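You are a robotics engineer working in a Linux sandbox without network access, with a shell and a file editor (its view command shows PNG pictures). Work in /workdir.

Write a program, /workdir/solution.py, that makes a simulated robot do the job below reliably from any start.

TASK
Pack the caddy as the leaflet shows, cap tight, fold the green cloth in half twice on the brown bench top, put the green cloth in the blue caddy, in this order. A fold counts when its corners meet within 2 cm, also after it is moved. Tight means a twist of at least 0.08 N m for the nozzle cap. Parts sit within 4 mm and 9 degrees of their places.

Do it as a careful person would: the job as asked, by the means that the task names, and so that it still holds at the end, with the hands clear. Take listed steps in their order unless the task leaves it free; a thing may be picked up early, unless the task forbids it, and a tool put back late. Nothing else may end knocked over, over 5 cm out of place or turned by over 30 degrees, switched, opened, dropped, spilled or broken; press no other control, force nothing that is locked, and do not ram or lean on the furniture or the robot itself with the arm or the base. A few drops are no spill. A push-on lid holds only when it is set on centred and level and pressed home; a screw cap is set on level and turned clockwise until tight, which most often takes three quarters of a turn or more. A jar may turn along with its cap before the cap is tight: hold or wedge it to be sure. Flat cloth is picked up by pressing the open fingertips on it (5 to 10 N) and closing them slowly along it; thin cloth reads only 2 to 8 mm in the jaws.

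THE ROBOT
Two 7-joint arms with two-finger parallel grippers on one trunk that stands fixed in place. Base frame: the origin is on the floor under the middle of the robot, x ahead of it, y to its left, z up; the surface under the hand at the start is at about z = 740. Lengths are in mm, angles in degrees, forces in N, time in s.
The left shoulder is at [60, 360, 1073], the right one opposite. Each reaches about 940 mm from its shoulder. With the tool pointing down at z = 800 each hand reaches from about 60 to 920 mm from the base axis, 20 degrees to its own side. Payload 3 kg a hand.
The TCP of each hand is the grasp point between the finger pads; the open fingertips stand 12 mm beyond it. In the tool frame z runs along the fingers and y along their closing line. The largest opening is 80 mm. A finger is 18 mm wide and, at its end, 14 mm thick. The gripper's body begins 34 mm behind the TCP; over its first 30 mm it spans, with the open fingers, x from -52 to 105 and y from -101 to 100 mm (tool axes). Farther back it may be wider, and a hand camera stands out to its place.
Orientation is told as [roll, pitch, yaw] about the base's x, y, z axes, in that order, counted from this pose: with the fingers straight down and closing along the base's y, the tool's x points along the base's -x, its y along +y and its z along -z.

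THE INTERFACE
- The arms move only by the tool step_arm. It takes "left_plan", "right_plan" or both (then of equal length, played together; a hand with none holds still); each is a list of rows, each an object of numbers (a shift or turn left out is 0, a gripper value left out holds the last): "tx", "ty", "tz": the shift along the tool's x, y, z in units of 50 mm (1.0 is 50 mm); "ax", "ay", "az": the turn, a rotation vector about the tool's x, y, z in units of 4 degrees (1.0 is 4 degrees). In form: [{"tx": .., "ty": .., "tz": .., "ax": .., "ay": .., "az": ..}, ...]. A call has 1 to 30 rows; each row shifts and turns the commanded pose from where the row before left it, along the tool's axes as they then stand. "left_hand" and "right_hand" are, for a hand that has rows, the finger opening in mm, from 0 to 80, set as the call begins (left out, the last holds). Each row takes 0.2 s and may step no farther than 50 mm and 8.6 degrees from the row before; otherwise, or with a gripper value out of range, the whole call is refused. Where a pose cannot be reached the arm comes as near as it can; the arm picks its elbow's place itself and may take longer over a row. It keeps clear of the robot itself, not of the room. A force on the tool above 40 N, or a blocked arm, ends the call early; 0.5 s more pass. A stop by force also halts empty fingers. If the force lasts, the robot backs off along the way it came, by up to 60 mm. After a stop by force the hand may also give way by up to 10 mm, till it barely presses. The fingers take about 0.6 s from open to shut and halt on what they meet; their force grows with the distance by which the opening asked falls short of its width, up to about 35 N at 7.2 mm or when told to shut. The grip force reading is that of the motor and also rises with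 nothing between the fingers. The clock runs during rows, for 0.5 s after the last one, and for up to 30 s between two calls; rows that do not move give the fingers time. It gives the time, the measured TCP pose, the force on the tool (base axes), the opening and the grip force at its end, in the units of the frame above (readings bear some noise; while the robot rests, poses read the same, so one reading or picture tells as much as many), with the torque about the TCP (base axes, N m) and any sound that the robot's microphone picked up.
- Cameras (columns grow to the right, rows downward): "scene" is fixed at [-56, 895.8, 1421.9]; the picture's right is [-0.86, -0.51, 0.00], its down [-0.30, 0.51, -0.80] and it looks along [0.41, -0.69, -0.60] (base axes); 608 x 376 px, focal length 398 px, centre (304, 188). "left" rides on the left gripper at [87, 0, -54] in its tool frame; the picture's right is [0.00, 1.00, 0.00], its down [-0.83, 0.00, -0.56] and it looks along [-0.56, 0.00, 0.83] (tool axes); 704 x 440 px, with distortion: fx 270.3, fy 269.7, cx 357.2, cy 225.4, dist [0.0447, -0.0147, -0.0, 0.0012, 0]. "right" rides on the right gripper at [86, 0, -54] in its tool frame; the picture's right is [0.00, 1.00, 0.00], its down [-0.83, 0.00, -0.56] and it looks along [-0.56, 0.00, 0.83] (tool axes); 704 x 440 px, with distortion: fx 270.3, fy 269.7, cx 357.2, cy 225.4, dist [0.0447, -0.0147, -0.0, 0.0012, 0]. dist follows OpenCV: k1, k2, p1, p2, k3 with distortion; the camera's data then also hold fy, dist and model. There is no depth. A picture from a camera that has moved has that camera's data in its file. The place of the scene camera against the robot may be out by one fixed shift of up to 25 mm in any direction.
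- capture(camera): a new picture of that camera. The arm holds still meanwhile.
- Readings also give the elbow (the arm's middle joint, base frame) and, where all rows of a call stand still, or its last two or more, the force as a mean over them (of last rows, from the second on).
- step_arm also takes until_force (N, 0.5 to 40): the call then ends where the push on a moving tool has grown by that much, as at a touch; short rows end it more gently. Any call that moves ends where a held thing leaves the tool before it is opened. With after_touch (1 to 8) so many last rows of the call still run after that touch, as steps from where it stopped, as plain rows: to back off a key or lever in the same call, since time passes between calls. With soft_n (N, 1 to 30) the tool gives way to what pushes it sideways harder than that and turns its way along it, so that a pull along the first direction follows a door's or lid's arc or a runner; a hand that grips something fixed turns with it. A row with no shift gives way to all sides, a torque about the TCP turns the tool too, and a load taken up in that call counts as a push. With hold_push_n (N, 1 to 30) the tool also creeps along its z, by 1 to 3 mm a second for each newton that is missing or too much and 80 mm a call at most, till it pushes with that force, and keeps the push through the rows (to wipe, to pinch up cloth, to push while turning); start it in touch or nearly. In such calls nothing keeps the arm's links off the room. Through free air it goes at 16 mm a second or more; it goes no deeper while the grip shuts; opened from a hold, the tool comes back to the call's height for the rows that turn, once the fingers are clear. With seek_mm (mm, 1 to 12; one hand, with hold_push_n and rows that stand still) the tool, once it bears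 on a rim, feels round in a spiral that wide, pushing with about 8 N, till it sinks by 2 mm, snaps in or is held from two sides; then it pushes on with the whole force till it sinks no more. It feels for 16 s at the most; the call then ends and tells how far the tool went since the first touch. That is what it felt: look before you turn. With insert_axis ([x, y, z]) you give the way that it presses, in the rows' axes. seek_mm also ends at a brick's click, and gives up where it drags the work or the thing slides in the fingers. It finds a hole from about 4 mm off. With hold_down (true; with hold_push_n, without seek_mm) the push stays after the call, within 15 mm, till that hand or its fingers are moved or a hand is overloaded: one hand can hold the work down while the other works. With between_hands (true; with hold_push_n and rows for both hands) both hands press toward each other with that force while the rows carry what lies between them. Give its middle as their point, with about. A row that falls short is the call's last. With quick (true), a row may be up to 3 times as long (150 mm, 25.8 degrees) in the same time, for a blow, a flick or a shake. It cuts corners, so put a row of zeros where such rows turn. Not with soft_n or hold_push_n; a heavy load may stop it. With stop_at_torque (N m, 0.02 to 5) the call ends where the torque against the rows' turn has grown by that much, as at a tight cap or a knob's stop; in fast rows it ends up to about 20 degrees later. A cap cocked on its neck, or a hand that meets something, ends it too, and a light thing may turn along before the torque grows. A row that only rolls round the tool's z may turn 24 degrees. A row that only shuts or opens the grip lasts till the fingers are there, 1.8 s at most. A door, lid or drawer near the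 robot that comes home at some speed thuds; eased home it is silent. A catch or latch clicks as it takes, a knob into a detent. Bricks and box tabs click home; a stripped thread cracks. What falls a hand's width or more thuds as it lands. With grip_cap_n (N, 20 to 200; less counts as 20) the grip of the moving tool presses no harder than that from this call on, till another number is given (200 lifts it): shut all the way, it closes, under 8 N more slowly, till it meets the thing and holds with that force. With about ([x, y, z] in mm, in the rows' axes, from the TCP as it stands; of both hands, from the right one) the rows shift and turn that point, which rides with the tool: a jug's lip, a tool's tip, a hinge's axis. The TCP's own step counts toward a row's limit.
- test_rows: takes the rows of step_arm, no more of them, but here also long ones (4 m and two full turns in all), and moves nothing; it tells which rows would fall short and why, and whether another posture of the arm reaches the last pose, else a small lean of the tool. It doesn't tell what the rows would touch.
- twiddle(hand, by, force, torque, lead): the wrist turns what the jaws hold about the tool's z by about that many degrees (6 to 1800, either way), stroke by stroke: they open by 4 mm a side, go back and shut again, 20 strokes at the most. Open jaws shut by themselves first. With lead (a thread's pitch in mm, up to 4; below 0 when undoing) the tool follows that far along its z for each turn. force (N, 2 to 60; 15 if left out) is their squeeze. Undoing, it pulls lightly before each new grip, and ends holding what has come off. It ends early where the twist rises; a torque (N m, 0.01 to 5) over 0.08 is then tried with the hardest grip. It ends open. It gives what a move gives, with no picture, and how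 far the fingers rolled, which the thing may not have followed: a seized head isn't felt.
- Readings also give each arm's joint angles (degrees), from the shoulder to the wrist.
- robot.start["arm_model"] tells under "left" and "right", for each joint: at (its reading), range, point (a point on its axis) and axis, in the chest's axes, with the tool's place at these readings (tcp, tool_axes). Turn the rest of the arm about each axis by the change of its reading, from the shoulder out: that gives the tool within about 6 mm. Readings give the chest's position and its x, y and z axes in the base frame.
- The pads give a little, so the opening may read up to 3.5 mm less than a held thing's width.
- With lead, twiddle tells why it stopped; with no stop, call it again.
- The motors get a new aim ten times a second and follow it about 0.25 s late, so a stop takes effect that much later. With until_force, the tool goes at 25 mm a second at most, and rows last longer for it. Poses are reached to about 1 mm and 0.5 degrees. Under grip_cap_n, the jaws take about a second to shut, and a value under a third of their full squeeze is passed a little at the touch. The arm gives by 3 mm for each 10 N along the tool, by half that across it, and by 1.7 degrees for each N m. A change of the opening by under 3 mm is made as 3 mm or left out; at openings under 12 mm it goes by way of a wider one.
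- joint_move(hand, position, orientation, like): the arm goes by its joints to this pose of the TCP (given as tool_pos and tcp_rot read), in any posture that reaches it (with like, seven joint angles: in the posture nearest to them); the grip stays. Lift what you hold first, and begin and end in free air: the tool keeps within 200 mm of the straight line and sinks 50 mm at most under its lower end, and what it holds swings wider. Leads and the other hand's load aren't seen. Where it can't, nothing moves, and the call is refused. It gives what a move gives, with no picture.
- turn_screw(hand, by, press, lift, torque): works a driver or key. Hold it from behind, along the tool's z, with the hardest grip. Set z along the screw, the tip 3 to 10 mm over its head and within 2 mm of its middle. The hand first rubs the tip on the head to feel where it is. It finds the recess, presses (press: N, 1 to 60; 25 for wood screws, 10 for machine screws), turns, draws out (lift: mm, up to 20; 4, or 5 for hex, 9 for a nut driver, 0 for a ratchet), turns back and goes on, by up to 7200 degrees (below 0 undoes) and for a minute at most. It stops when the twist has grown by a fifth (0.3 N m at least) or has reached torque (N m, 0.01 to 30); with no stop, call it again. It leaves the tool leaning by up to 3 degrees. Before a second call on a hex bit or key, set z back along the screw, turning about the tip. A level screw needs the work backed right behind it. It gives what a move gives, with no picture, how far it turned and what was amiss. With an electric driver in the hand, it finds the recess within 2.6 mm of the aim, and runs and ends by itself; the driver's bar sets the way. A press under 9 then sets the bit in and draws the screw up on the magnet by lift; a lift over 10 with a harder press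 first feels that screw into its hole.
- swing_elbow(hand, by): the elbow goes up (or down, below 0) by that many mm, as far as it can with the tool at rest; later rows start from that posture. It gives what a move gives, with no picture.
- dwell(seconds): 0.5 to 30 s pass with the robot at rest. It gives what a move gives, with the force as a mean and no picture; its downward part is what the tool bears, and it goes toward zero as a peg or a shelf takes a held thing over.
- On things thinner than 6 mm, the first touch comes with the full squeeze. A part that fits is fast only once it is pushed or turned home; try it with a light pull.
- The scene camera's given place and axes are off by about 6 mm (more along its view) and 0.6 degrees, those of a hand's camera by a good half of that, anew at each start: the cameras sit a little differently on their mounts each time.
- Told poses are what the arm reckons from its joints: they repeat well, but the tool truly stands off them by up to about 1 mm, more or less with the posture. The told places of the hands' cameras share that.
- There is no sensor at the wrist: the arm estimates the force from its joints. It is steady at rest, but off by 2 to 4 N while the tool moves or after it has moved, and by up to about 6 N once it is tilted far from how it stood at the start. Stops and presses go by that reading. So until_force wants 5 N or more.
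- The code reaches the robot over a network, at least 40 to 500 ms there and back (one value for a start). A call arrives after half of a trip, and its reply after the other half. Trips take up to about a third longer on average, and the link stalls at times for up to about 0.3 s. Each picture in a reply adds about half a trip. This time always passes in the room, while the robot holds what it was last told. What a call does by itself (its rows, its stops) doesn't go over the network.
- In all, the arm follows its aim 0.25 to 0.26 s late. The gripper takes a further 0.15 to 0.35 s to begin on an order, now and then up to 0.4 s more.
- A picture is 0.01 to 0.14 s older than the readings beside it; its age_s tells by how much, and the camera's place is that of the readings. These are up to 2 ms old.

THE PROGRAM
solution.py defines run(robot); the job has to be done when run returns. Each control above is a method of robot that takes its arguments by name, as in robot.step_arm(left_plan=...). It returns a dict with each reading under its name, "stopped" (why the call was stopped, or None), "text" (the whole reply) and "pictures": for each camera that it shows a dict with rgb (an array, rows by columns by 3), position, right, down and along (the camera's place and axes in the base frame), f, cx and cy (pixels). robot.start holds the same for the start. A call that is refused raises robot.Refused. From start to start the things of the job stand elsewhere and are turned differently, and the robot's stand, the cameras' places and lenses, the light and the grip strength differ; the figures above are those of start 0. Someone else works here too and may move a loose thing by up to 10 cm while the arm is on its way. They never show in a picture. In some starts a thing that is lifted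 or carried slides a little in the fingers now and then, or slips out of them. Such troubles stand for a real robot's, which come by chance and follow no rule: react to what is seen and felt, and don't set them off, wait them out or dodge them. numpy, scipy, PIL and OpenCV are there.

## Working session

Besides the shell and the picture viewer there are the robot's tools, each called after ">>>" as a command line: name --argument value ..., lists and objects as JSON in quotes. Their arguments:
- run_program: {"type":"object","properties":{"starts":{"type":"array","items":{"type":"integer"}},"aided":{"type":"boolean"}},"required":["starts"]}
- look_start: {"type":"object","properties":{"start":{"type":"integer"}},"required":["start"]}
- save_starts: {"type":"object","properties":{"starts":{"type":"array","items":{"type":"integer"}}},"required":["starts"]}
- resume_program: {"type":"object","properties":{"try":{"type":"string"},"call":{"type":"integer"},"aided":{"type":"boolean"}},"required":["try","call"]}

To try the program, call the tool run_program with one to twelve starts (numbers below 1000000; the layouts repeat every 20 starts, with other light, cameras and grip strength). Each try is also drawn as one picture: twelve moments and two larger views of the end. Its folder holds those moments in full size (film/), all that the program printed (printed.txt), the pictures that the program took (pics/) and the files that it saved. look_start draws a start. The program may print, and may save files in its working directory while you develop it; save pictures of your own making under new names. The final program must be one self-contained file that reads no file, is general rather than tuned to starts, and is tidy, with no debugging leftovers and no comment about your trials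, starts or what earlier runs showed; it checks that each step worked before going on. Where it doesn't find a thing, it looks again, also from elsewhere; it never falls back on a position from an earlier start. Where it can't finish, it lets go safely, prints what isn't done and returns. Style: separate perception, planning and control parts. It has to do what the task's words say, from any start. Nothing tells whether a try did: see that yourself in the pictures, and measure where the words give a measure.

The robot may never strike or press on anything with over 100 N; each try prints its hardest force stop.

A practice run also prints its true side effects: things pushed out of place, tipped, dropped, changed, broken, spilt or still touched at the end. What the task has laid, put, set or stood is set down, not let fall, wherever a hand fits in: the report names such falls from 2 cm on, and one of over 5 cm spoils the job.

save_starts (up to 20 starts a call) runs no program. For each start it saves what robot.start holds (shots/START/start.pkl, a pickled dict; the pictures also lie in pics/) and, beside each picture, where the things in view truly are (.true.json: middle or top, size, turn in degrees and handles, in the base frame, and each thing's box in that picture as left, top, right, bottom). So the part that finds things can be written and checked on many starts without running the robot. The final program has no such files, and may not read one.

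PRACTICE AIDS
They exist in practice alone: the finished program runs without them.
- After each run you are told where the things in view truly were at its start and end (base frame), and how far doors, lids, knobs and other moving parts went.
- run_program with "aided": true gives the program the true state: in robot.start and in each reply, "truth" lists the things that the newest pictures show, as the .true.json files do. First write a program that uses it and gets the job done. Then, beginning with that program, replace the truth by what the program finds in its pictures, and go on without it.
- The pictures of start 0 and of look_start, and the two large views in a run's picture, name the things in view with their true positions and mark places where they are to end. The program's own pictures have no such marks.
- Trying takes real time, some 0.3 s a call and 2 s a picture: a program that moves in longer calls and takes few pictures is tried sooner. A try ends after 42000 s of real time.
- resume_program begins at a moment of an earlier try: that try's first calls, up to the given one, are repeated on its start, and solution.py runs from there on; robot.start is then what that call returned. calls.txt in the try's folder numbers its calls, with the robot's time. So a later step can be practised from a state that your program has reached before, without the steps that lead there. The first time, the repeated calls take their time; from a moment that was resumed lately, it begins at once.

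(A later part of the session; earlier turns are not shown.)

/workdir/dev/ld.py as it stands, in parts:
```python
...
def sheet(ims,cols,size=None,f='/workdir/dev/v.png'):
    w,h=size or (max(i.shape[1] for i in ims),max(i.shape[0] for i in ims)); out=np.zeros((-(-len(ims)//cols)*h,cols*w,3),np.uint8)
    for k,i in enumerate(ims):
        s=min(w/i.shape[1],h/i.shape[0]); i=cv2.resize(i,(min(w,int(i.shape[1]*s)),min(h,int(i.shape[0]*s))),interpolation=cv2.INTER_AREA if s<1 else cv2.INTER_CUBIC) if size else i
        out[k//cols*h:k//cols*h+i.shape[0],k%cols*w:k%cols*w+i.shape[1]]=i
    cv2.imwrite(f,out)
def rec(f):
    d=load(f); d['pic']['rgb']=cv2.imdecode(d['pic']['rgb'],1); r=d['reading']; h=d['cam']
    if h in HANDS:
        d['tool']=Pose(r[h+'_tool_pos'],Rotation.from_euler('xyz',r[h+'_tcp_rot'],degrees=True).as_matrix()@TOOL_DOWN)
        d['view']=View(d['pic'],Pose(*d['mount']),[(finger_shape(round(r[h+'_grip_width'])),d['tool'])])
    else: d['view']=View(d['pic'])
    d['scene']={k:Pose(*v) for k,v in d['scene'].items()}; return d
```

```bash
cd /workdir; cat src/e_control.py src/f_packing.py src/z_run.py; cat dev/log.py dev/aid.py dev/ld.py dev/truth.py dev/t1.py
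```

```text
# ======================================================================================
# Control
# ======================================================================================


class Trouble(Exception):
    """A step went wrong; it may be tried again."""


class Slipped(Trouble):
    """The held thing has left the fingers."""


class Body:
    """The robot's arms and cameras, driven by poses."""

    def __init__(self, robot):
        self.robot, self.reading = robot, robot.start
        self.arms = {hand: Arm(robot.start, hand) for hand in HANDS}
        self.mounts = {hand: Pose() for hand in HANDS}
        self.aim = {hand: self.pose(hand) for hand in HANDS}

    def pose(self, hand):
        angles = Rotation.from_euler("xyz", self.reading[hand + "_tcp_rot"], degrees=True)
        return Pose(self.reading[hand + "_tool_pos"], angles.as_matrix() @ TOOL_DOWN)

    def joints(self, hand):
        return np.array(self.reading[hand + "_joint angles"], float)

    def opening(self, hand):
        return self.reading[hand + "_grip_width"]

    def look(self, hand):
        picture = self.robot.capture(camera=hand)["pictures"][hand]
        return View(picture, self.mounts[hand], [(finger_shape(round(self.opening(hand))), self.pose(hand))])

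    def call(self, control, hands, **arguments):
        """Uses a control that leaves the hands wherever it ends."""
        try:
            self.reading = getattr(self.robot, control)(**arguments)
        except self.robot.Refused as refusal:
            raise Trouble(f"{control} was refused: {refusal}")
        self.aim.update({hand: self.pose(hand) for hand in hands})

    def rows(self, ways, length, angle):
        """Equally many rows for each hand, through the poses of its way."""
        here, rows = {hand: self.aim[hand] for hand in ways}, {hand: [] for hand in ways}
        for poses in zip(*ways.values()):
            count = max(len(here[hand].steps_to(pose, length, angle)) for hand, pose in zip(ways, poses))
            for hand, pose in zip(ways, poses):
                stops = [here[hand].toward(pose, k / count) for k in range(count + 1)]
                for step in (a.inverse() @ b for a, b in zip(stops, stops[1:])):
                    numbers = [*step.p / 50, *rotation_vector(step.R) / 4]
                    rows[hand].append(dict(zip(("tx", "ty", "tz", "ax", "ay", "az"), map(float, numbers))))
                here[hand] = pose
        return rows

    def move(self, ways, length=45, angle=8, opening=None, rest=0, **options):
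        """Leads the hands through their ways together. True if that ended early at the touch asked for."""
        rows = {hand: plan + [{}] * rest for hand, plan in self.rows(ways, length, angle).items()}
        if opening is not None:
            options.update({hand + "_hand": float(opening) for hand in ways})
        for first in range(0, len(next(iter(rows.values()))), 30):
            self.call("step_arm", ways, **{hand + "_plan": rows[hand][first:first + 30] for hand in ways}, **options)
            stopped = self.reading["stopped"]
            if stopped and "left the tool" in stopped:
                raise Slipped("the held thing left the fingers")
            if stopped and "until_force" in options and "as much as was asked" in stopped:
                return True
            if stopped or "out of reach" in self.reading["text"]:
                raise Trouble(stopped or "a pose was out of reach")
        for hand, way in ways.items():
            if "hold_push_n" not in options and norm(self.aim[hand].p - way[-1].p) < 4:
                self.aim[hand] = way[-1]
        return False

    def go(self, hand, *poses, **options):
        return self.move({hand: poses}, **options)

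    def exactly(self, hand, pose):
        """The aim under which the hand, which stands a little off its aim, comes to the pose."""
        now, aim = self.pose(hand), self.aim[hand]
        return Pose(pose.p + aim.p - now.p, aim.R @ now.R.T @ pose.R)

    def grip(self, hands, opening, rest=2, **options):
        self.move({hand: [self.aim[hand]] for hand in hands}, opening=opening, rest=rest, **options)

    def enter(self, hand, route):
        """Takes the hand from free air to the first pose of a route, in the route's posture."""
        first = route.way[0]
        if route.by_rows:
            self.go(hand, first)
            return
        self.go(hand, hub(self.aim[hand]))
        angles = Rotation.from_matrix(first.R @ TOOL_DOWN).as_euler("xyz", degrees=True)
        self.call("joint_move", [hand], hand=hand, position=first.p.tolist(), orientation=angles.tolist(),
                  like=route.joints.tolist())

    def enter_any(self, hand, routes):
        """Enters the first of the routes that the robot takes, and gives its index."""
        for k, route in enumerate(routes[:6]):
            try:
                self.enter(hand, route if k == 0 else route._replace(by_rows=False))
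                return k
            except Trouble:
                continue
        raise Trouble("the arm found no way there")

    def reach(self, hand, pose):
        """From free air to another pose in free air."""
        arm, state = self.arms[hand], (self.joints(hand), self.aim[hand])
        routes = arm.routes([[pose]], *state, by_rows_only=True)[0]
        if not routes or routes[0].cost > 3:
            routes = arm.routes([[hub(pose), pose]], *state)[0]
        self.enter_any(hand, routes)
        if len(routes[0].way) > 1:
            self.go(hand, pose)

# ======================================================================================
# The job: packing
# ======================================================================================

HAND = "right"
TIGHT = 0.14
SURVEY = (((-70, -150, 320), 0, -28), ((30, -340, 320), 90, -10), ((30, 10, 320), -90, -10),
          ((190, -170, 320), 0, -28))
SPOTS = ((0, 0), (55, 0), (-55, 0), (0, 45), (0, -45))
CORNER_SPOTS = ((85, 70), (-85, 70), (85, 0), (-85, 0))


class Packer:
    def __init__(self, body, scene):
        self.body, self.scene = body, scene
        self.packed = []

    def survey(self):
        """Looks at the caddy and the bench beside it from several sides."""
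        body, scene, views = self.body, self.scene, []
        body.grip([HAND], 80, rest=0)
        for eye, yaw, tilt in SURVEY:
            body.reach(HAND, viewpoint(body.arms[HAND], scene.poses["caddy"].p + eye, yaw, tilt))
            views.append(body.look(HAND))
        body.mounts[HAND], scene.poses["caddy"], quality = calibrate(views, scene.poses["caddy"])
        find_things(scene, views, self.packed)

    def planner(self, name, *without):
        obstacles = Obstacles(self.scene.clouds(name, *without))
        return PartPlanner(self.body.arms[HAND], self.body.joints(HAND), self.body.aim[HAND], obstacles, PARTS[name])

    def spots(self, offsets):
        return [self.scene.poses["caddy"] @ (COMPARTMENT + (x, y, 0)) for x, y in offsets]

    def sight(self, name, frame):
        """The part's frame as the hand's camera sees it now; it must be about where it was."""
        self.scene.poses[name] = frame
        seen, quality = self.scene.refit(name, [self.body.look(HAND)])
        part = PARTS[name]
        if quality < 0.3 or norm(seen @ part.middle - frame @ part.middle) > 9:
            del self.scene.poses[name]
            raise Trouble(f"the {name} is not where it was")
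        return seen

    def take(self, name, transfers):
        """Picks the part up by the best transfer that the arm enters, and gives that transfer."""
        body = self.body
        transfer = transfers[body.enter_any(HAND, [transfer.route for transfer in transfers])]
        grasp, frame = transfer.grasp, transfer.pick.frame
        body.go(HAND, *way_in(transfer.pick.tool)[:2], opening=transfer.pick.opening)
        frame = self.sight(name, frame)
        body.go(HAND, (frame @ grasp.pose).back(35), length=20)
        frame = self.sight(name, frame)
        tool = body.exactly(HAND, frame @ grasp.pose)
        if body.go(HAND, tool.back(28), tool, length=6, until_force=10):
            raise Trouble(f"the hand met something on its way to the {name}")
        body.grip([HAND], 0, rest=3)
        if not grasp.width - 6 < body.opening(HAND) < grasp.width + 3:
            body.grip([HAND], transfer.pick.opening)
            raise Trouble(f"the fingers did not close on the {name}")
        del self.scene.poses[name]
        body.go(HAND, tool + UP * 30, length=8)
        body.go(HAND, aloft(tool, load_of(PARTS[name], grasp)), length=25)
        return transfer

    def bring(self, name, transfer, height):
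        """Carries the part to this height over its goal; gives the picture there, and the grasp as it shows."""
        body, part, grasp = self.body, PARTS[name], transfer.grasp
        place = transfer.place.tool
        body.go(HAND, aloft(place, load_of(part, grasp)), place + UP * height, length=35)
        view = body.look(HAND)
        seen, quality = refine_grasp(view, body.pose(HAND), part, grasp)
        grasp = seen if quality > 0.25 else grasp
        return view.among([(part.shape, body.pose(HAND) @ grasp.pose.inverse())]), grasp

    def feel_in(self, tool, reach):
        axis = tool.R.T @ -UP
        self.body.call("step_arm", [HAND], **{HAND + "_plan": [{}] * 3}, hold_push_n=8, seek_mm=reach,
                       insert_axis=axis.tolist())

    def let_go(self, opening):
        body = self.body
        body.grip([HAND], opening)
        out = way_out(body.aim[HAND])
        body.go(HAND, out[0], length=12)

    def rise(self):
        self.body.go(HAND, aloft(self.body.aim[HAND]), length=30)

    def set_aside(self, name, transfers):
        transfer = self.take(name, transfers)
        _, grasp = self.bring(name, transfer, 45)
        tool = transfer.place.frame @ grasp.pose
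        self.body.go(HAND, tool + UP * 6, length=12)
        self.body.go(HAND, tool + UP * 0.3, length=1.5, until_force=6)
        self.scene.poses[name] = transfer.place.frame
        self.let_go(transfer.place.opening)
        self.sight(name, transfer.place.frame)
        self.rise()

    def insert(self, name, transfers):
        body, scene, depth = self.body, self.scene, INSERT_TOP - FLOOR
        transfer = self.take(name, transfers)
        twin = scene.seat(name).inverse() @ transfer.place.frame
        view, grasp = self.bring(name, transfer, depth + 22)
        scene.poses["caddy"], quality = scene.refit("caddy", [view], reaches=(5, 3, 2, 2))
        tool = scene.seat(name) @ twin @ grasp.pose
        body.go(HAND, body.exactly(HAND, tool + UP * (depth + 4)), length=8)
        aim = body.exactly(HAND, tool)
        if body.go(HAND, aim + UP * (depth + 4), aim + UP * (depth - 7), length=1.5, until_force=6):
            self.feel_in(tool, 4)
            aim = body.aim[HAND].at_height(aim.p[2])
        if body.pose(HAND).p[2] - tool.p[2] > 1.5:
            body.go(HAND, aim + UP * 0.3, length=2.5, until_force=8)
        if body.pose(HAND).p[2] - tool.p[2] > depth - 8:
            raise Trouble(f"the {name} does not go in")
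        self.let_go(transfer.place.opening)
        scene.poses[name] = scene.seat(name) @ twin
        scene.poses[name], quality = scene.refit(name, [body.look(HAND)], loose=True, reaches=(5, 3, 2, 2))
        self.rise()

    def screw_on(self, name, transfers):
        body, scene = self.body, self.scene
        transfer = self.take(name, transfers)
        twin = scene.seat(name).inverse() @ transfer.place.frame
        view, grasp = self.bring(name, transfer, BOTTLE.height - CAP_SEAT + 15)
        scene.poses["bottle"], quality = scene.refit("bottle", [view], reaches=(5, 3, 2, 2))
        tool = scene.seat(name) @ twin @ grasp.pose
        body.go(HAND, body.exactly(HAND, tool + UP * (BOTTLE.height - CAP_SEAT + 4)), length=6)
        body.go(HAND, body.exactly(HAND, tool), length=1.2, until_force=5)
        view = body.look(HAND)
        self.let_go(transfer.place.opening)
        view = body.look(HAND)
        scene.poses[name] = scene.seat(name) + UP * 5
        scene.poses[name], quality = scene.refit(name, [view], loose=True)
        self.rise()
        tool = Pose(scene.poses["bottle"].p, tool_axes(0)).at_height(scene.poses[name].p[2] + 11)
        body.reach(HAND, tool.back(STAND_OFF))
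        body.look(HAND)
        body.go(HAND, tool.back(30), opening=44)
        body.go(HAND, body.exactly(HAND, tool), length=6, until_force=10)
        for _ in range(3):
            body.call("twiddle", [HAND], hand=HAND, by=720, force=20, torque=TIGHT, lead=3)
            body.look(HAND)
        self.let_go(44)
        body.look(HAND)
        self.rise()

    def boxed_in(self, name):
        planner, rest = self.planner(name), self.scene.poses[name]
        return not planner.picks(rest) and not planner.makeshift_picks(rest)

    def free_cap(self):
        """Sets the cap aside beforehand if the seated bottle would bar the way to it."""
        scene, bottle = self.scene, self.scene.poses["bottle"]
        scene.poses["bottle"] = scene.seat("bottle")
        barred = self.boxed_in("cap")
        goal, scene.poses["bottle"] = scene.seat("cap"), bottle
        if barred:
            if self.boxed_in("cap"):
                self.set_aside("bottle", self.planner("bottle").aside(bottle, self.spots(CORNER_SPOTS)))
            self.set_aside("cap", self.planner("cap").aside(scene.poses["cap"], self.spots(SPOTS), goal))

    def pack(self, name):
        if name == "bottle":
            self.free_cap()
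        for _ in range(3):
            planner, rest, goal = self.planner(name), self.scene.poses[name], self.scene.seat(name)
            transfers = planner.direct(rest, goal)
            if not transfers or transfers[0].cost > 30:
                others = planner.aside(rest, self.spots(SPOTS), goal)
                if others and (not transfers or others[0].cost + 15 < transfers[0].cost):
                    self.set_aside(name, others)
                    continue
            (self.screw_on if name == "cap" else self.insert)(name, transfers)
            return self.packed.append(name)

    def run(self):
        body = self.body
        body.reach("left", Pose((480, 520, CRUISE), tool_axes(0)))
        body.reach(HAND, viewpoint(body.arms[HAND], vec(480, -150, 1230), 0, -34))
        self.scene.poses["caddy"] = find_caddy(body.look(HAND))
        self.survey()
        for name in PARTS:
            self.pack(name)


def run(robot):
    Packer(Body(robot), Scene()).run()


# ---------------- dev: logging
import os,re,time,pickle,builtins,traceback,sys
np.set_printoptions(precision=1,suppress=True,linewidth=220)
_log=open('log.txt','a',buffering=1); T0=time.time()
def log(*a): builtins.print(*a,file=_log)
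def start_no():
    m=re.search(r'start(\d+)',os.getcwd()); return int(m.group(1)) if m else -1
def where(): return '>'.join(f.name for f in traceback.extract_stack() if f.filename==__file__ and f.name not in ('where','run','wrapped','call','move','go','__call__','<lambda>','traced','_run'))
def ps(T): return '%s/%s'%(np.round(T.p,1),np.round([heading(T.R[:,0]) if T.R[2,2]>.7 else heading(T.R[:,2]),np.degrees(np.arccos(np.clip(T.R[2,2],-1,1)))],1)) if T is not None else 'None'
class Spy:
    def __init__(s,r): s.r=r; s.start=r.start; s.Refused=r.Refused; s.n=0; s.k=0; s.last=r.start; s.truth=r.start.get('truth'); globals()['SPY']=s
    def __getattr__(s,name):
        def wrapped(**kw):
            try: r=getattr(s.r,name)(**kw)
            except s.r.Refused as e: log('   REFUSED',name,e); raise
            s.n+=1; s.truth=r.get('truth',s.truth)
            if name=='capture':
                cam=kw['camera']; pic=dict(r['pictures'][cam]); pic['rgb']=cv2.imencode('.png',pic['rgb'])[1]
                pickle.dump(dict(pic=pic,cam=cam,where=where(),truth=s.truth,name=globals().get('NOW'),reading={k:v for k,v in s.last.items() if k not in('pictures','truth')},mount=[(m.p,m.R) for m in [BODY.mounts.get(cam,Pose())]][0],scene={k:(v.p,v.R) for k,v in SCENE.poses.items()}),open('v%03d.pkl'%s.k,'wb'))
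                log('   #%d pic v%03d'%(s.n,s.k),where()); s.k+=1; return r
            s.last=r; hs=[h for h in HANDS if h+'_plan' in kw or kw.get('hand')==h]
            ex=[l for l in r['text'].split('\n') if l and not re.match(r'(left_|right_|time|chest|left joints|right joints|stops so far|stopped: None)',l)]
            log('   #%d %s t%.0f(%d)'%(s.n,name[:5],r['time'],time.time()-T0),where().split('>')[-1],{k:v for k,v in kw.items() if k in('until_force','hold_push_n','seek_mm')} or '',*['%s %s %s F%s w%s q%s'%(h[0],r[h+'_tool_pos'],r[h+'_tcp_rot'],r[h+'_ft_force'],r[h+'_grip_width'],np.round(r[h+'_joint angles']).astype(int).tolist()) for h in hs],ex or '')
            return r
        return wrapped
def trace(owner,name,show=None,before=None):
    f=owner[name] if isinstance(owner,dict) else getattr(owner,name)
    def traced(*a,**k):
        if before: before(*a,**k)
        t=time.process_time()
        try: r=f(*a,**k)
        except Exception as e: log('!!',name,type(e).__name__,e); raise
        if show: log(name,show(r,*a,**k),'[%.1fs]'%(time.process_time()-t))
        return r
    if isinstance(owner,dict): owner[name]=traced
    else: setattr(owner,name,traced)
TN={'bottle':'square bottle','cap':'nozzle cap','brush':'round brush','pencil':'flat pencil','first pad':'clamp pad','second pad':'clamp pad','caddy':'blue caddy','leaflet':'leaflet'}
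def tru(name,pose):
    if not SPY.truth or name not in TN or pose is None: return ''
    c=pose@(PARTS[name].middle if name in PARTS else UP*21); ts=[t for t in SPY.truth if t['name']==TN[name] and 'centre' in t]
    if not ts: return 'unseen'
    t=min(ts,key=lambda t:norm(c-t['centre'])); return 'err %s true %s yaw %s tilt %s'%(c-t['centre'],t['centre'],t['yaw'],t['tilt'])
dd=lambda T:'(%d,%d)'%(wrap(heading(T.R[:,1])-90),round(np.degrees(np.arctan2(-T.R[2,0],-T.R[2,2]))))
def show_plan(r,*a,**k): return 'NONE' if not r else 'n%d c%.0f w%.0f/%d %s %s rows %s'%(len(r),r[0].cost,r[0].grasp.width,r[0].pick.opening,dd(r[0].pick.tool),dd(r[0].place.tool),r[0].route.by_rows)
G=globals()
trace(PartPlanner,'direct',show_plan); trace(PartPlanner,'aside',show_plan)
trace(Scene,'refit',lambda r,s,n,*a,**k:'%s %s q%.2f %s'%(n,ps(r[0]),r[1],tru(n,r[0])))
trace(G,'refine_grasp',lambda r,v,t,p,g:'d %s rot %s q%.2f %s'%((r[0].pose.inverse()@g.pose).p,rotation_vector((r[0].pose.inverse()@g.pose).R),r[1],tru(NOW,t@r[0].pose.inverse())))
trace(G,'calibrate',lambda r,*a:'%s %s %s q%.2f'%(r[0].p,np.round(rotation_vector(r[0].R),2).tolist(),ps(r[1]),r[2]))
trace(Packer,'take',None,lambda s,n,t:(G.update(NOW=n),log('== TAKE',n)))
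trace(Body,'__init__',None,lambda s,r:G.update(BODY=s)); trace(Scene,'__init__',None,lambda s:G.update(SCENE=s))
_run=run
def run(robot):
    try: _run(Spy(robot))
    except Exception: log(traceback.format_exc()); builtins.print('CRASH',traceback.format_exc()[-200:])
# ---------------- dev: truth stubs
def true_pose(t,part):
    c=np.array(t['centre']); R=turn(UP,t['yaw']+90) if t['tilt']<45 else turn(UP,t['yaw'])@turn(Y,90)
    return Pose(c-R@part.middle,R)
def find_things(scene,views,packed):
    T={(t['name'],tuple(t.get('centre',()))):t for t in SPY.start['truth'] if t['name']=='leaflet'}
    for k in range(SPY.k-5,SPY.k):
        for t in pickle.load(open('v%03d.pkl'%k,'rb'))['truth']: T[t['name'],tuple(t.get('centre',()))]=t
    scene.poses['rack']=scene.poses['caddy']+(-32,-210,0); scene.poses['leaflet']=scene.poses['caddy']+(277,36,0); done=set()
    for name,part in PARTS.items():
        key=min((k for k in T if k[0]==TN[name] and k not in done),key=lambda k:-k[1][0]); done.add(key); scene.poses[name]=true_pose(T[key],part)
    for k,t in T.items():
        if k[0]=='leaflet': scene.poses['leaflet']=Pose((k[1][0],k[1][1],740),turn(UP,t['yaw']+90))@Pose((-96.5,0,0))
    for name in scene.poses:
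        if name!='caddy': scene.refit(name,views)
import glob,pickle,os,sys,time
for _f in sorted(glob.glob('/workdir/src/[a-y]_*.py')): exec(compile(open(_f).read(),_f,'exec'))
np.set_printoptions(precision=2,suppress=True,linewidth=200)
def load(f): return pickle.load(open(f,'rb'))
def draw(view,items,scale=3,crop=True,pad=15):
    im=cv2.resize(view.rgb[...,::-1].clip(0,255).astype(np.uint8),None,fx=scale,fy=scale,interpolation=cv2.INTER_CUBIC); allp=[]
    for shape,pose in items:
        e=shape.visible_edges(pose.inverse()@view.pose.p); P=pose@e.points; P=P[view.shows(P)] if len(P) else P
        if not len(P): continue
        px=view.pixels(P); allp.append(px)
        for u in (px+.5)*scale-.5: cv2.circle(im,tuple(int(round(a*8)) for a in u),8,(0,255,0),-1,cv2.LINE_AA,3)
    if crop and allp:
        a=np.vstack(allp); lo=np.maximum(a.min(0)-pad,0)*scale; hi=(a.max(0)+pad)*scale; im=im[int(lo[1]):int(hi[1]),int(lo[0]):int(hi[0])]
    return im
def sheet(ims,cols,size=None,f='/workdir/dev/v.png'):
    w,h=size or (max(i.shape[1] for i in ims),max(i.shape[0] for i in ims)); out=np.zeros((-(-len(ims)//cols)*h,cols*w,3),np.uint8)
    for k,i in enumerate(ims):
        s=min(w/i.shape[1],h/i.shape[0]); i=cv2.resize(i,(min(w,int(i.shape[1]*s)),min(h,int(i.shape[0]*s))),interpolation=cv2.INTER_AREA if s<1 else cv2.INTER_CUBIC) if size else i
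        out[k//cols*h:k//cols*h+i.shape[0],k%cols*w:k%cols*w+i.shape[1]]=i
    cv2.imwrite(f,out)
def rec(f):
    d=load(f); d['pic']['rgb']=cv2.imdecode(d['pic']['rgb'],1); r=d['reading']; h=d['cam']
    if h in HANDS:
        d['tool']=Pose(r[h+'_tool_pos'],Rotation.from_euler('xyz',r[h+'_tcp_rot'],degrees=True).as_matrix()@TOOL_DOWN)
        d['view']=View(d['pic'],Pose(*d['mount']),[(finger_shape(round(r[h+'_grip_width'])),d['tool'])])
    else: d['view']=View(d['pic'])
    d['scene']={k:Pose(*v) for k,v in d['scene'].items()}; return d
import json,glob
LAY=[(420,-60),(570,-110),(570,-110),(520,-110),(470,-160),(520,-160),(520,-60),(470,-210),(520,-110),(520,-210),(570,-210),(570,-210),(470,-110),(570,-160),(620,-160),(570,-60),(470,-110),(520,-210),(470,-110),(520,-160)]
NAMES={'square bottle':BOTTLE,'nozzle cap':CAP,'round brush':BRUSH,'flat pencil':PENCIL,'clamp pad':PAD}
def true_pose(t):
    part=NAMES[t['name']]; c=np.array(t['centre']); 
    if t['tilt']<45: R=turn(UP,t['yaw']+90)
    else: R=turn(UP,t['yaw'])@turn(Y,t['tilt'])
    return Pose(c-R@part.middle,R)
def layout(n):
    T={}; cx,cy=LAY[n%20]
    for f in glob.glob(f'/workdir/shots/{n%20}/pics/*.true.json'):
        t=json.load(open(f)); t=t if isinstance(t,list) else t.get('things',t)
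        for x in t: T[(x['name'],tuple(x.get('centre',())))]=x
    W={'caddy':Pose((cx,cy,740)),'rack':Pose((cx-32,cy-210,740))}; pads=['first pad','second pad']
    for (name,c),x in sorted(T.items()):
        if name in NAMES: W[pads.pop() if name=='clamp pad' else NAMES[name].name]=true_pose(x)
        if name=='leaflet': W['leaflet']=Pose((c[0]-96.5,c[1],740))
    W.setdefault('leaflet',Pose((cx+290,cy+36,740))); W.setdefault('brush',Pose((cx+33,cy-210,745))); W.setdefault('pencil',Pose((cx-13,cy-210,745)))
    return W
exec(open('/workdir/dev/ld.py').read())
exec(open('/workdir/dev/truth.py').read())
d=lambda T:'(%d,%d)'%(wrap(heading(T.R[:,1])-90),round(np.degrees(np.arctan2(-T.R[2,0],-T.R[2,2]))))
for n in map(int,sys.argv[1:]):
    st=load(f'shots/{n}/start.pkl'); W=layout(n); arm=Arm(st,'right'); now=np.array(st['right_joint angles']); tool=Pose(st['right_tool_pos'],tool_axes(0)); out=[]
    for name,part in PARTS.items():
        if name not in os.environ.get('P','bottle cap first pad second pad'):
            if name!='cap' and not os.environ.get('EARLY'): W[name]=W['caddy']@Pose((SOCKETS[name],INSERT_Y,FLOOR))
            continue
        cl=[W['caddy']@CADDY.points,W['rack']@RACK.points,W['leaflet']@LEAFLET.points]+[W[k]@PARTS[k].shape.points for k in PARTS if k!=name]
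        seat=W['caddy']@Pose((SOCKETS[name],INSERT_Y,FLOOR)) if name!='cap' else W['bottle']+UP*104
        s=name[:3]+':'
        if name=='cap': seat=W['caddy']@Pose((SOCKETS['bottle'],INSERT_Y,FLOOR+104))
        for k in range(3):
            t=time.time(); pl=PartPlanner(arm,now,tool,Obstacles(cl),part); P=pl.direct(W[name],seat); direct=True
            if not P or P[0].cost>30: P=pl.aside(W[name],[W['caddy']@(COMPARTMENT+o) for o in ([0,0,0],[55,0,0],[-55,0,0],[0,45,0],[0,-45,0])],seat); direct=False
            if not P: s+='NONE'; break
            p=P[0]; s+=' c%d w%d/%d%s%s %.0fs'%(p.cost,p.grasp.width,p.pick.opening,d(p.pick.tool),d(p.place.tool),time.time()-t)
            if direct: break
            s+=' >>'; W[name]=p.place.frame
        W[name]=seat; out.append(s)
    print(n,' | '.join(out[1:] if ' c0' in out[0] or ' c1 ' in out[0] else out),flush=True)
```

```bash
cd /workdir; cat dev/e27.py; cat build.sh; wc dev/lib1.py dev/lib2.py dev/lib3.py dev/kin.py
```

```text
SH={'left':P(60,360,0),'right':P(60,-360,0)}
def enter(b,h,way,q=None):
    if q is None:
        r=b.arm[h].best_posture(way) or b.arm[h].best_posture(way[:1]); q=r[0][1]; print('plan',h,round(r[0][0],1),q.round().astype(int),'->',r[0][2][1][-1].round().astype(int))
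    p,R=way[0]
    for k in range(3):
        try: b.last=b.r.joint_move(hand=h,position=p.tolist(),orientation=rpy(R).tolist(),like=q.tolist()); break
        except b.r.Refused as e:
            print('REFUSED',e)
            if k==2: raise SystemExit
            c,Q,_,_=b.arm[h].chain(q*.6+.4*np.array(b.last[h+'_joint angles'])); c[2]=max(c[2],950)
            try: b.last=b.r.joint_move(hand=h,position=c.tolist(),orientation=rpy(Q).tolist(),like=(q*.6+.4*np.array(b.last[h+'_joint angles'])).tolist())
            except b.r.Refused as e: print('REFUSED mid',e)
    b.cmd[h]=b.pose(h); b.show(h,b.cmd[h][0]-p)
def park(b,h): enter(b,h,[(P(480,560,1000) if h=='left' else P(480,-120,1000),tool(0))])
def spin(b,s,e,T,y0,over=0):
    h='left' if min(np.linalg.norm(flat(v)-SH['left']) for v in (s,e))>=400 else 'right'
    o='left' if h=='right' else 'right'
    if b.cmd[o][0][2]<990: park(b,o)
    mid=ang(s-SH[h])+(-45 if h=='left' else 45); y0=(y0+T/2-mid+90)%180-90+mid-T/2
    m=P(min(max(s[0],e[0]),e[0]+55),e[1],0); To=T+np.sign(T)*over; n=int(abs(T)//15+1)
    way=lambda z:[(P(*(s+(m-s)*k/n)[:2],z),tool(y0+To*k/n)) for k in range(1,n+1)]+[(P(e[0],e[1],z),tool(y0+T))]
    enter(b,h,[(P(s[0],s[1],820),tool(y0)),(P(s[0],s[1],764),tool(y0))]+way(756))
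    b.move({h:[(P(s[0],s[1],764),tool(y0))]},grip=78)
    touch(b,[h]); z=b.cmd[h][0][2]
    b.move({h:[b.cmd[h]]*2+way(z)},step=14,hold_push_n=6)
    b.shift([h],UP*130); return h
PSI={'left':81,'right':81}; YW=[30]
def edge_way(edge,y,h,z=747):
    psi=81 if h=="left" or edge>320 else 82.5 if edge>270 else 86; R=edge_pose(psi*SG[h],20,SG[h]); x=edge-18-2*(psi-81)
    return [(P(x,y-SG[h]*66,842),R),(P(x,y-SG[h]*62,z),R),(P(x,y,z),R)]
def fold_way(p0,R,h,pull,L):
    R1=tool(-90*SG[h],-45); R3=turn([0,1,0],-10)@R1
    return [(p0+[dx-pull,-SG[h]*3*k,dz],turn(UP,YW[0]*y*(h=='right'))@slerp(R,R1,k)) for dx,dz,k,y in [(0,82,0,0),(35,88,.3,.7),(95,95,1,1),(L*.45,115,1,.8),(L-110,55,1,.2),(L-50,18,1,0)]]+[(p0+[L-pull,0,18],R3),(p0+[L-50-pull,0,130],R3)]
def carry_way(p0,R,h,cx,y2):
    R1=tool(-90*SG[h],-45); R2=tool(-90*SG[h],-32 if h=='right' else -45)
    return [(p0+[dx,-SG[h]*3*k,dz],turn(UP,YW[0]*y*(h=='right'))@slerp(R,R1,k)) for dx,dz,k,y in [(0,82,0,0),(35,90,.3,.7),(100,130,1,1),(160,245,1,.8)]]+[(P(cx+x,y2,z),R2) for x,z in [(95,997),(108,951),(85,926),(25,860),(-30,802),(-55,778),(-95,778),(-100,810),(-40,900)]]
def choose(b,cx,cy,kind,W,L=0):
    best=None
    for yl in range(int(max(cy+230+W,250)),int(cy+560),15):
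        for pull in ((0,35,70) if kind=='fold' and cx>500 else (0,)):
            w={h:edge_way(cx-175,yl-22 if h=='left' else yl-W+22,h) for h in H}
            c=pull*.05+best_pair(b.arm,{h:w[h]+(fold_way(*w[h][-1],h,pull,L) if kind=='fold' else carry_way(*w[h][-1],h,cx,cy+47-SG[h]*61)) for h in H})[0]
            if best is None or c<best[0]: best=c,yl,pull
        if yl>best[1]+45 and best[0]<900: break
    print('CHOOSE',kind,best); return best[1:]
def clamp3(b,r,l,edge,tag,rest,z=747,deep=22):
    w={h:edge_way(edge,c[1]+SG[h]*deep,h,z) for h,c in (('right',r),('left',l))}
    c,q,g=best_pair(b.arm,{h:w[h]+rest(*w[h][-1],h) for h in H}); print('pair',c,q,g)
    if q is None: c,q,g=best_pair(b.arm,w); print('pair',c,q,g)
    for h in ('right','left'): enter(b,h,w[h],q[h])
    b.move({h:[w[h][1]] for h in H},grip=80,step=16)
    b.move({h:[w[h][2]] for h in H},step=20); see(b,tag+'0',H); b.grip(H,0,n=4)
    print('CLAMP',[b.last[h+'_grip_width'] for h in H]); see(b,tag+'1',H)
    if min(b.last[h+'_grip_width'] for h in H)<1: raise SystemExit
    return {h:rest(*w[h][-1],h) for h in H}
def fold1_ways(pts,R,u,mid,head,out,L):
    """pts: pinch points; u: direction right->left; crease ends at mid along head"""
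    W=np.linalg.norm(pts['left']-pts['right']); T=turn(UP,head-ang(u)); ax=np.cross(UP,out); w={}
    for h in H:
        e=mid-SG[h]*dirv(head)*W/2-out*10; s=e-out*(L-5)
        w[h]=[(pts[h]+UP*z,R[h]) for z in (850,762,740+L+25)]+[(s+out*d+UP*(740+z),turn(ax,t)@T@R[h]) for d,z,t in [(-25,L+22,0),(15,L-8,0),(L*.5+5,L*.5+8,4),(L-32,47,8),(L-5,25,8)]]+[(e+out*5+UP*875,T@R[h])]
    return w
def plan_fold1(b,c,cx,cy,B):
    A_,B_,C_,D_=map(flat,c); o=(A_+B_+C_+D_)/4; best=None
    u=(C_+D_-A_-B_)/2 if B else (A_+D_-B_-C_)/2; hw=np.linalg.norm(u)/2-20; u=unit(u); pts={h:o-SG[h]*u*hw for h in H}; th=ang(u)
    if B:
        for tr in (-18,0,25):
            for tl in (0,25):
                for xc in {max(cx+35,500),max(cx+35,480)}:
                    w=fold1_ways(pts,{'right':tool(th+180,-tr),'left':tool(th,-tl)},u,P(xc,cy+365,0),0,P(0,1,0),162); r=best_pair(b.arm,w); k=r[0]+(abs(tr)+tl)*.1
                    if best is None or k<best[0]: best=k,r[1],w,(tr,tl,xc,r[2])
    else:
        for tr in (0,18):
            for xa in (max(590,cx+50),570):
                w=fold1_ways(pts,{'right':tool(th,-tr),'left':tool(th)},u,P(xa,cy+360,0),90,P(1,0,0),202); r=best_pair(b.arm,w); k=r[0]+tr*.2+(xa==570)*5
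                if best is None or k<best[0]: best=k,r[1],w,(tr,xa,r[2])
    print('PLAN1',round(best[0]),best[1],best[3]); return best[1:3]
def run(robot):
    b=Bot(robot); adopt(b); n=start_no()//20; b.arm={h:Arm(robot.start,h) for h in H}
    cx,cy=LAY[start_no()%20]; edge=cx-175; OV=29+3*(edge<270); B=n%2==0; W,L=(160,400) if B else (200,320); v=n//2
    own=lambda: np.array(find(b.last['truth'],'green cloth')[0]['own_corners'])
    near=lambda g: unroll(outline(b)[np.argmin(np.linalg.norm(flat(outline(b))-g,axis=1))],edge)
    if STAGE<2:
        q,w=plan_fold1(b,cloth(robot.start),cx,cy,B)
        for h in H: enter(b,h,w[h],q[h])
        b.move({h:[w[h][1]] for h in H},grip=50); touch(b,H); b.grip(H,0,n=4,hold_push_n=8); print('PINCH',[b.last[h+'_grip_width'] for h in H])
        for k in range(2):
            bad=[h for h in H if b.last[h+'_grip_width']<1]
            if bad: b.shift(bad,UP*12); b.grip(bad,60,n=2); touch(b,bad); b.grip(bad,0,n=4,hold_push_n=8); print('PINCH again',[b.last[h+'_grip_width'] for h in H])
        b.move({h:w[h][2:4] for h in H},step=30,rest=2); b.move({h:w[h][4:8] for h in H},step=20); b.grip(H,60,n=2)
        b.move({h:[(b.cmd[h][0]+UP*30,b.cmd[h][1]),w[h][8]] for h in H})
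        c=see(b,'a2',H); print('FOLD1',*((c[1]-c[0],c[2]-c[3]) if B else (c[1]-c[2],c[0]-c[3])))
    yl,pull=choose(b,cx,cy,'fold',W,L)
    side=-1 if B or v%2 else 1
    if STAGE<3:
        A_,B_,C_,D_=map(flat,own()); u=unit(C_+D_-A_-B_ if B else A_+D_-B_-C_); s=(A_+B_+C_+D_)/4+np.cross(u,UP)*(-80 if B else 100)
        if B: h=spin(b,s-u*30,P(edge-OV+170,yl-80,0),-ang(u),ang(u),0)
        else: h=spin(b,s,P(edge-OV+160,yl-100,0),(0 if side>0 else 180)-ang(u),ang(u),5)
        see(b,'b',[h])
    if STAGE<4:
        c=own(); i=np.argsort(c[:,0]); K=unroll(c[i[:2]].mean(0),edge); E=near(K-[0,side*(W-2),0]); print('EDGE',K-[edge,0,0],E-[edge,0,0],yl,flat(c[i[2:]].mean(0))-K,'droop',c[i[:2],2])
        hk='left' if side>0 else 'right'
        w=clamp3(b,*([E,K][::side]),edge,'c',lambda p,R,h:fold_way(p,R,h,pull,L)); hem=b.cmd[hk][0][0]-own()[i[:2],0].mean(); ins=SG[hk]*(b.cmd[hk][0][1]-own()[i[:2],1].mean()); print('hem',hem,'ins',ins)
        b.move({h:w[h][:5] for h in H},step=22); Wh=b.cmd['left'][0][1]-b.cmd['right'][0][1]; back=hem+[24,18,30][v%3]
        for k in range(2):
            see(b,'d%d'%k,[hk]); K2=flat(own()[i[2:]].mean(0)); E2=near(K2-[0,side*(W-2),0]); u=unit(K2-E2)*side; inw=np.cross(u,UP); th=ang(u)-90; print('far',K2,E2)
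            if abs(th)>8: u=P(0,1,0); inw=P(1,0,0); th=0
            R1={h:tool(-90*SG[h]+th,-45) for h in H}
            b.move({h:[(K2-side*u*(ins-3+Wh*(h!=hk))-inw*(back+8*(k==0))+UP*(770 if k==0 else 765),R1[h])] for h in H},step=18,rest=1)
        see(b,'d2',[hk]); b.grip(H,18,n=2); state(b,'open'); R3={h:turn(u,-10)@R1[h] for h in H}
        b.move({h:[(b.cmd[h][0]+inw*50,R3[h]),(b.cmd[h][0]+inw*50+UP*30,R3[h]),(b.cmd[h][0]+UP*130,R3[h])] for h in H},step=15)
        c=see(b,'d3',[hk]); print('FOLD2',spread(c),(c-c[i[2]])[i].round().tolist())
    if spread(own())>32: return
    yl,pull=choose(b,cx,cy,'carry',160)
    if STAGE<5:
        K=flat(own().mean(0))
        if B: E=near(K+[0,158,0]); u=unit(E-K); s=(K+E)/2-np.cross(u,UP)*100; T=270-ang(u)
        else: N=near(K-[160,0,0]); u=unit(K-N); s=(K+N)/2+np.cross(u,UP)*100*side; T=90*side-ang(u)
        h=spin(b,s,P(edge-OV+100,yl-80,0),T,ang(u),3); see(b,'e',[h])
    sd=1 if B else side
    K=unroll(own().mean(0),edge); E=near(K-[0,158*sd,0]); print('EDGE',E-[edge,0,0],K-[edge,0,0],'spread',spread(own()),'droop',own()[:,2])
    w=clamp3(b,*([E,K][::sd]),edge,'f',lambda p,R,h:carry_way(p,R,h,cx,cy+47-SG[h]*(abs(K-E)[1]-38)/2),z=749); print('spread',spread(own()))
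    b.move({h:w[h][:5] for h in H},step=24,rest=2); see(b,'g0',['scene','left'])
    b.move({h:w[h][5:10] for h in H},step=20,rest=1)
    see(b,'g1',['left']); b.grip(['right'],18,n=2); b.grip(['left'],18,n=2)
    b.move({h:w[h][10:] for h in H},step=15)
    c=see(b,'g2',['left']); print('FINAL',spread(c),(c-[cx,cy+35,0]).tolist())
#!/bin/bash
(cat dev/lib1.py dev/kin.py dev/lib2.py dev/lib3.py dev/$1.py; echo STAGE=${2:-0}) > solution.py; python3 -m py_compile solution.py
   89   375  5225 dev/lib1.py
   96   389  5697 dev/lib2.py
   42   177  3011 dev/lib3.py
   67   239  4087 dev/kin.py
  294  1180 18020 total
```

View /workdir/start0/pics/000_scene.png

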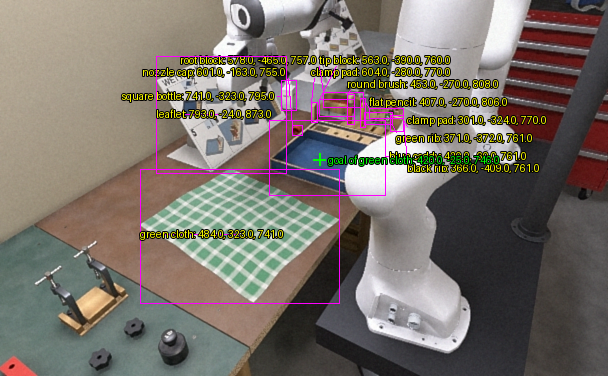

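```bash
cd /workdir; ls runs | tail -5; ls runs/035_start3 | tr '\n' ' '; cat > dev/s1.py <<'E'
exec(open('/workdir/dev/ld.py').read())
ims=[]
for f in sys.argv[2:]:
    d=rec(f); ims.append(d['pic']['rgb'][...,::-1].copy())
sheet(ims,int(sys.argv[1]))
E
python3 dev/s1.py 2 runs/035_start3/v00[0-4].pkl runs/035_start4/v002.pkl; df -h /workdir | tail -1
```

```text
033_start8
034_start3
034_start4
035_start3
035_start4
calls.txt film film.png log.txt pics printed.txt solution.py v000.pkl v001.pkl v002.pkl v003.pkl v004.pkl v005.pkl v006.pkl v007.pkl v008.pkl v009.pkl v010.pkl /dev/vda        252G  4.4G   77G   6% /
```

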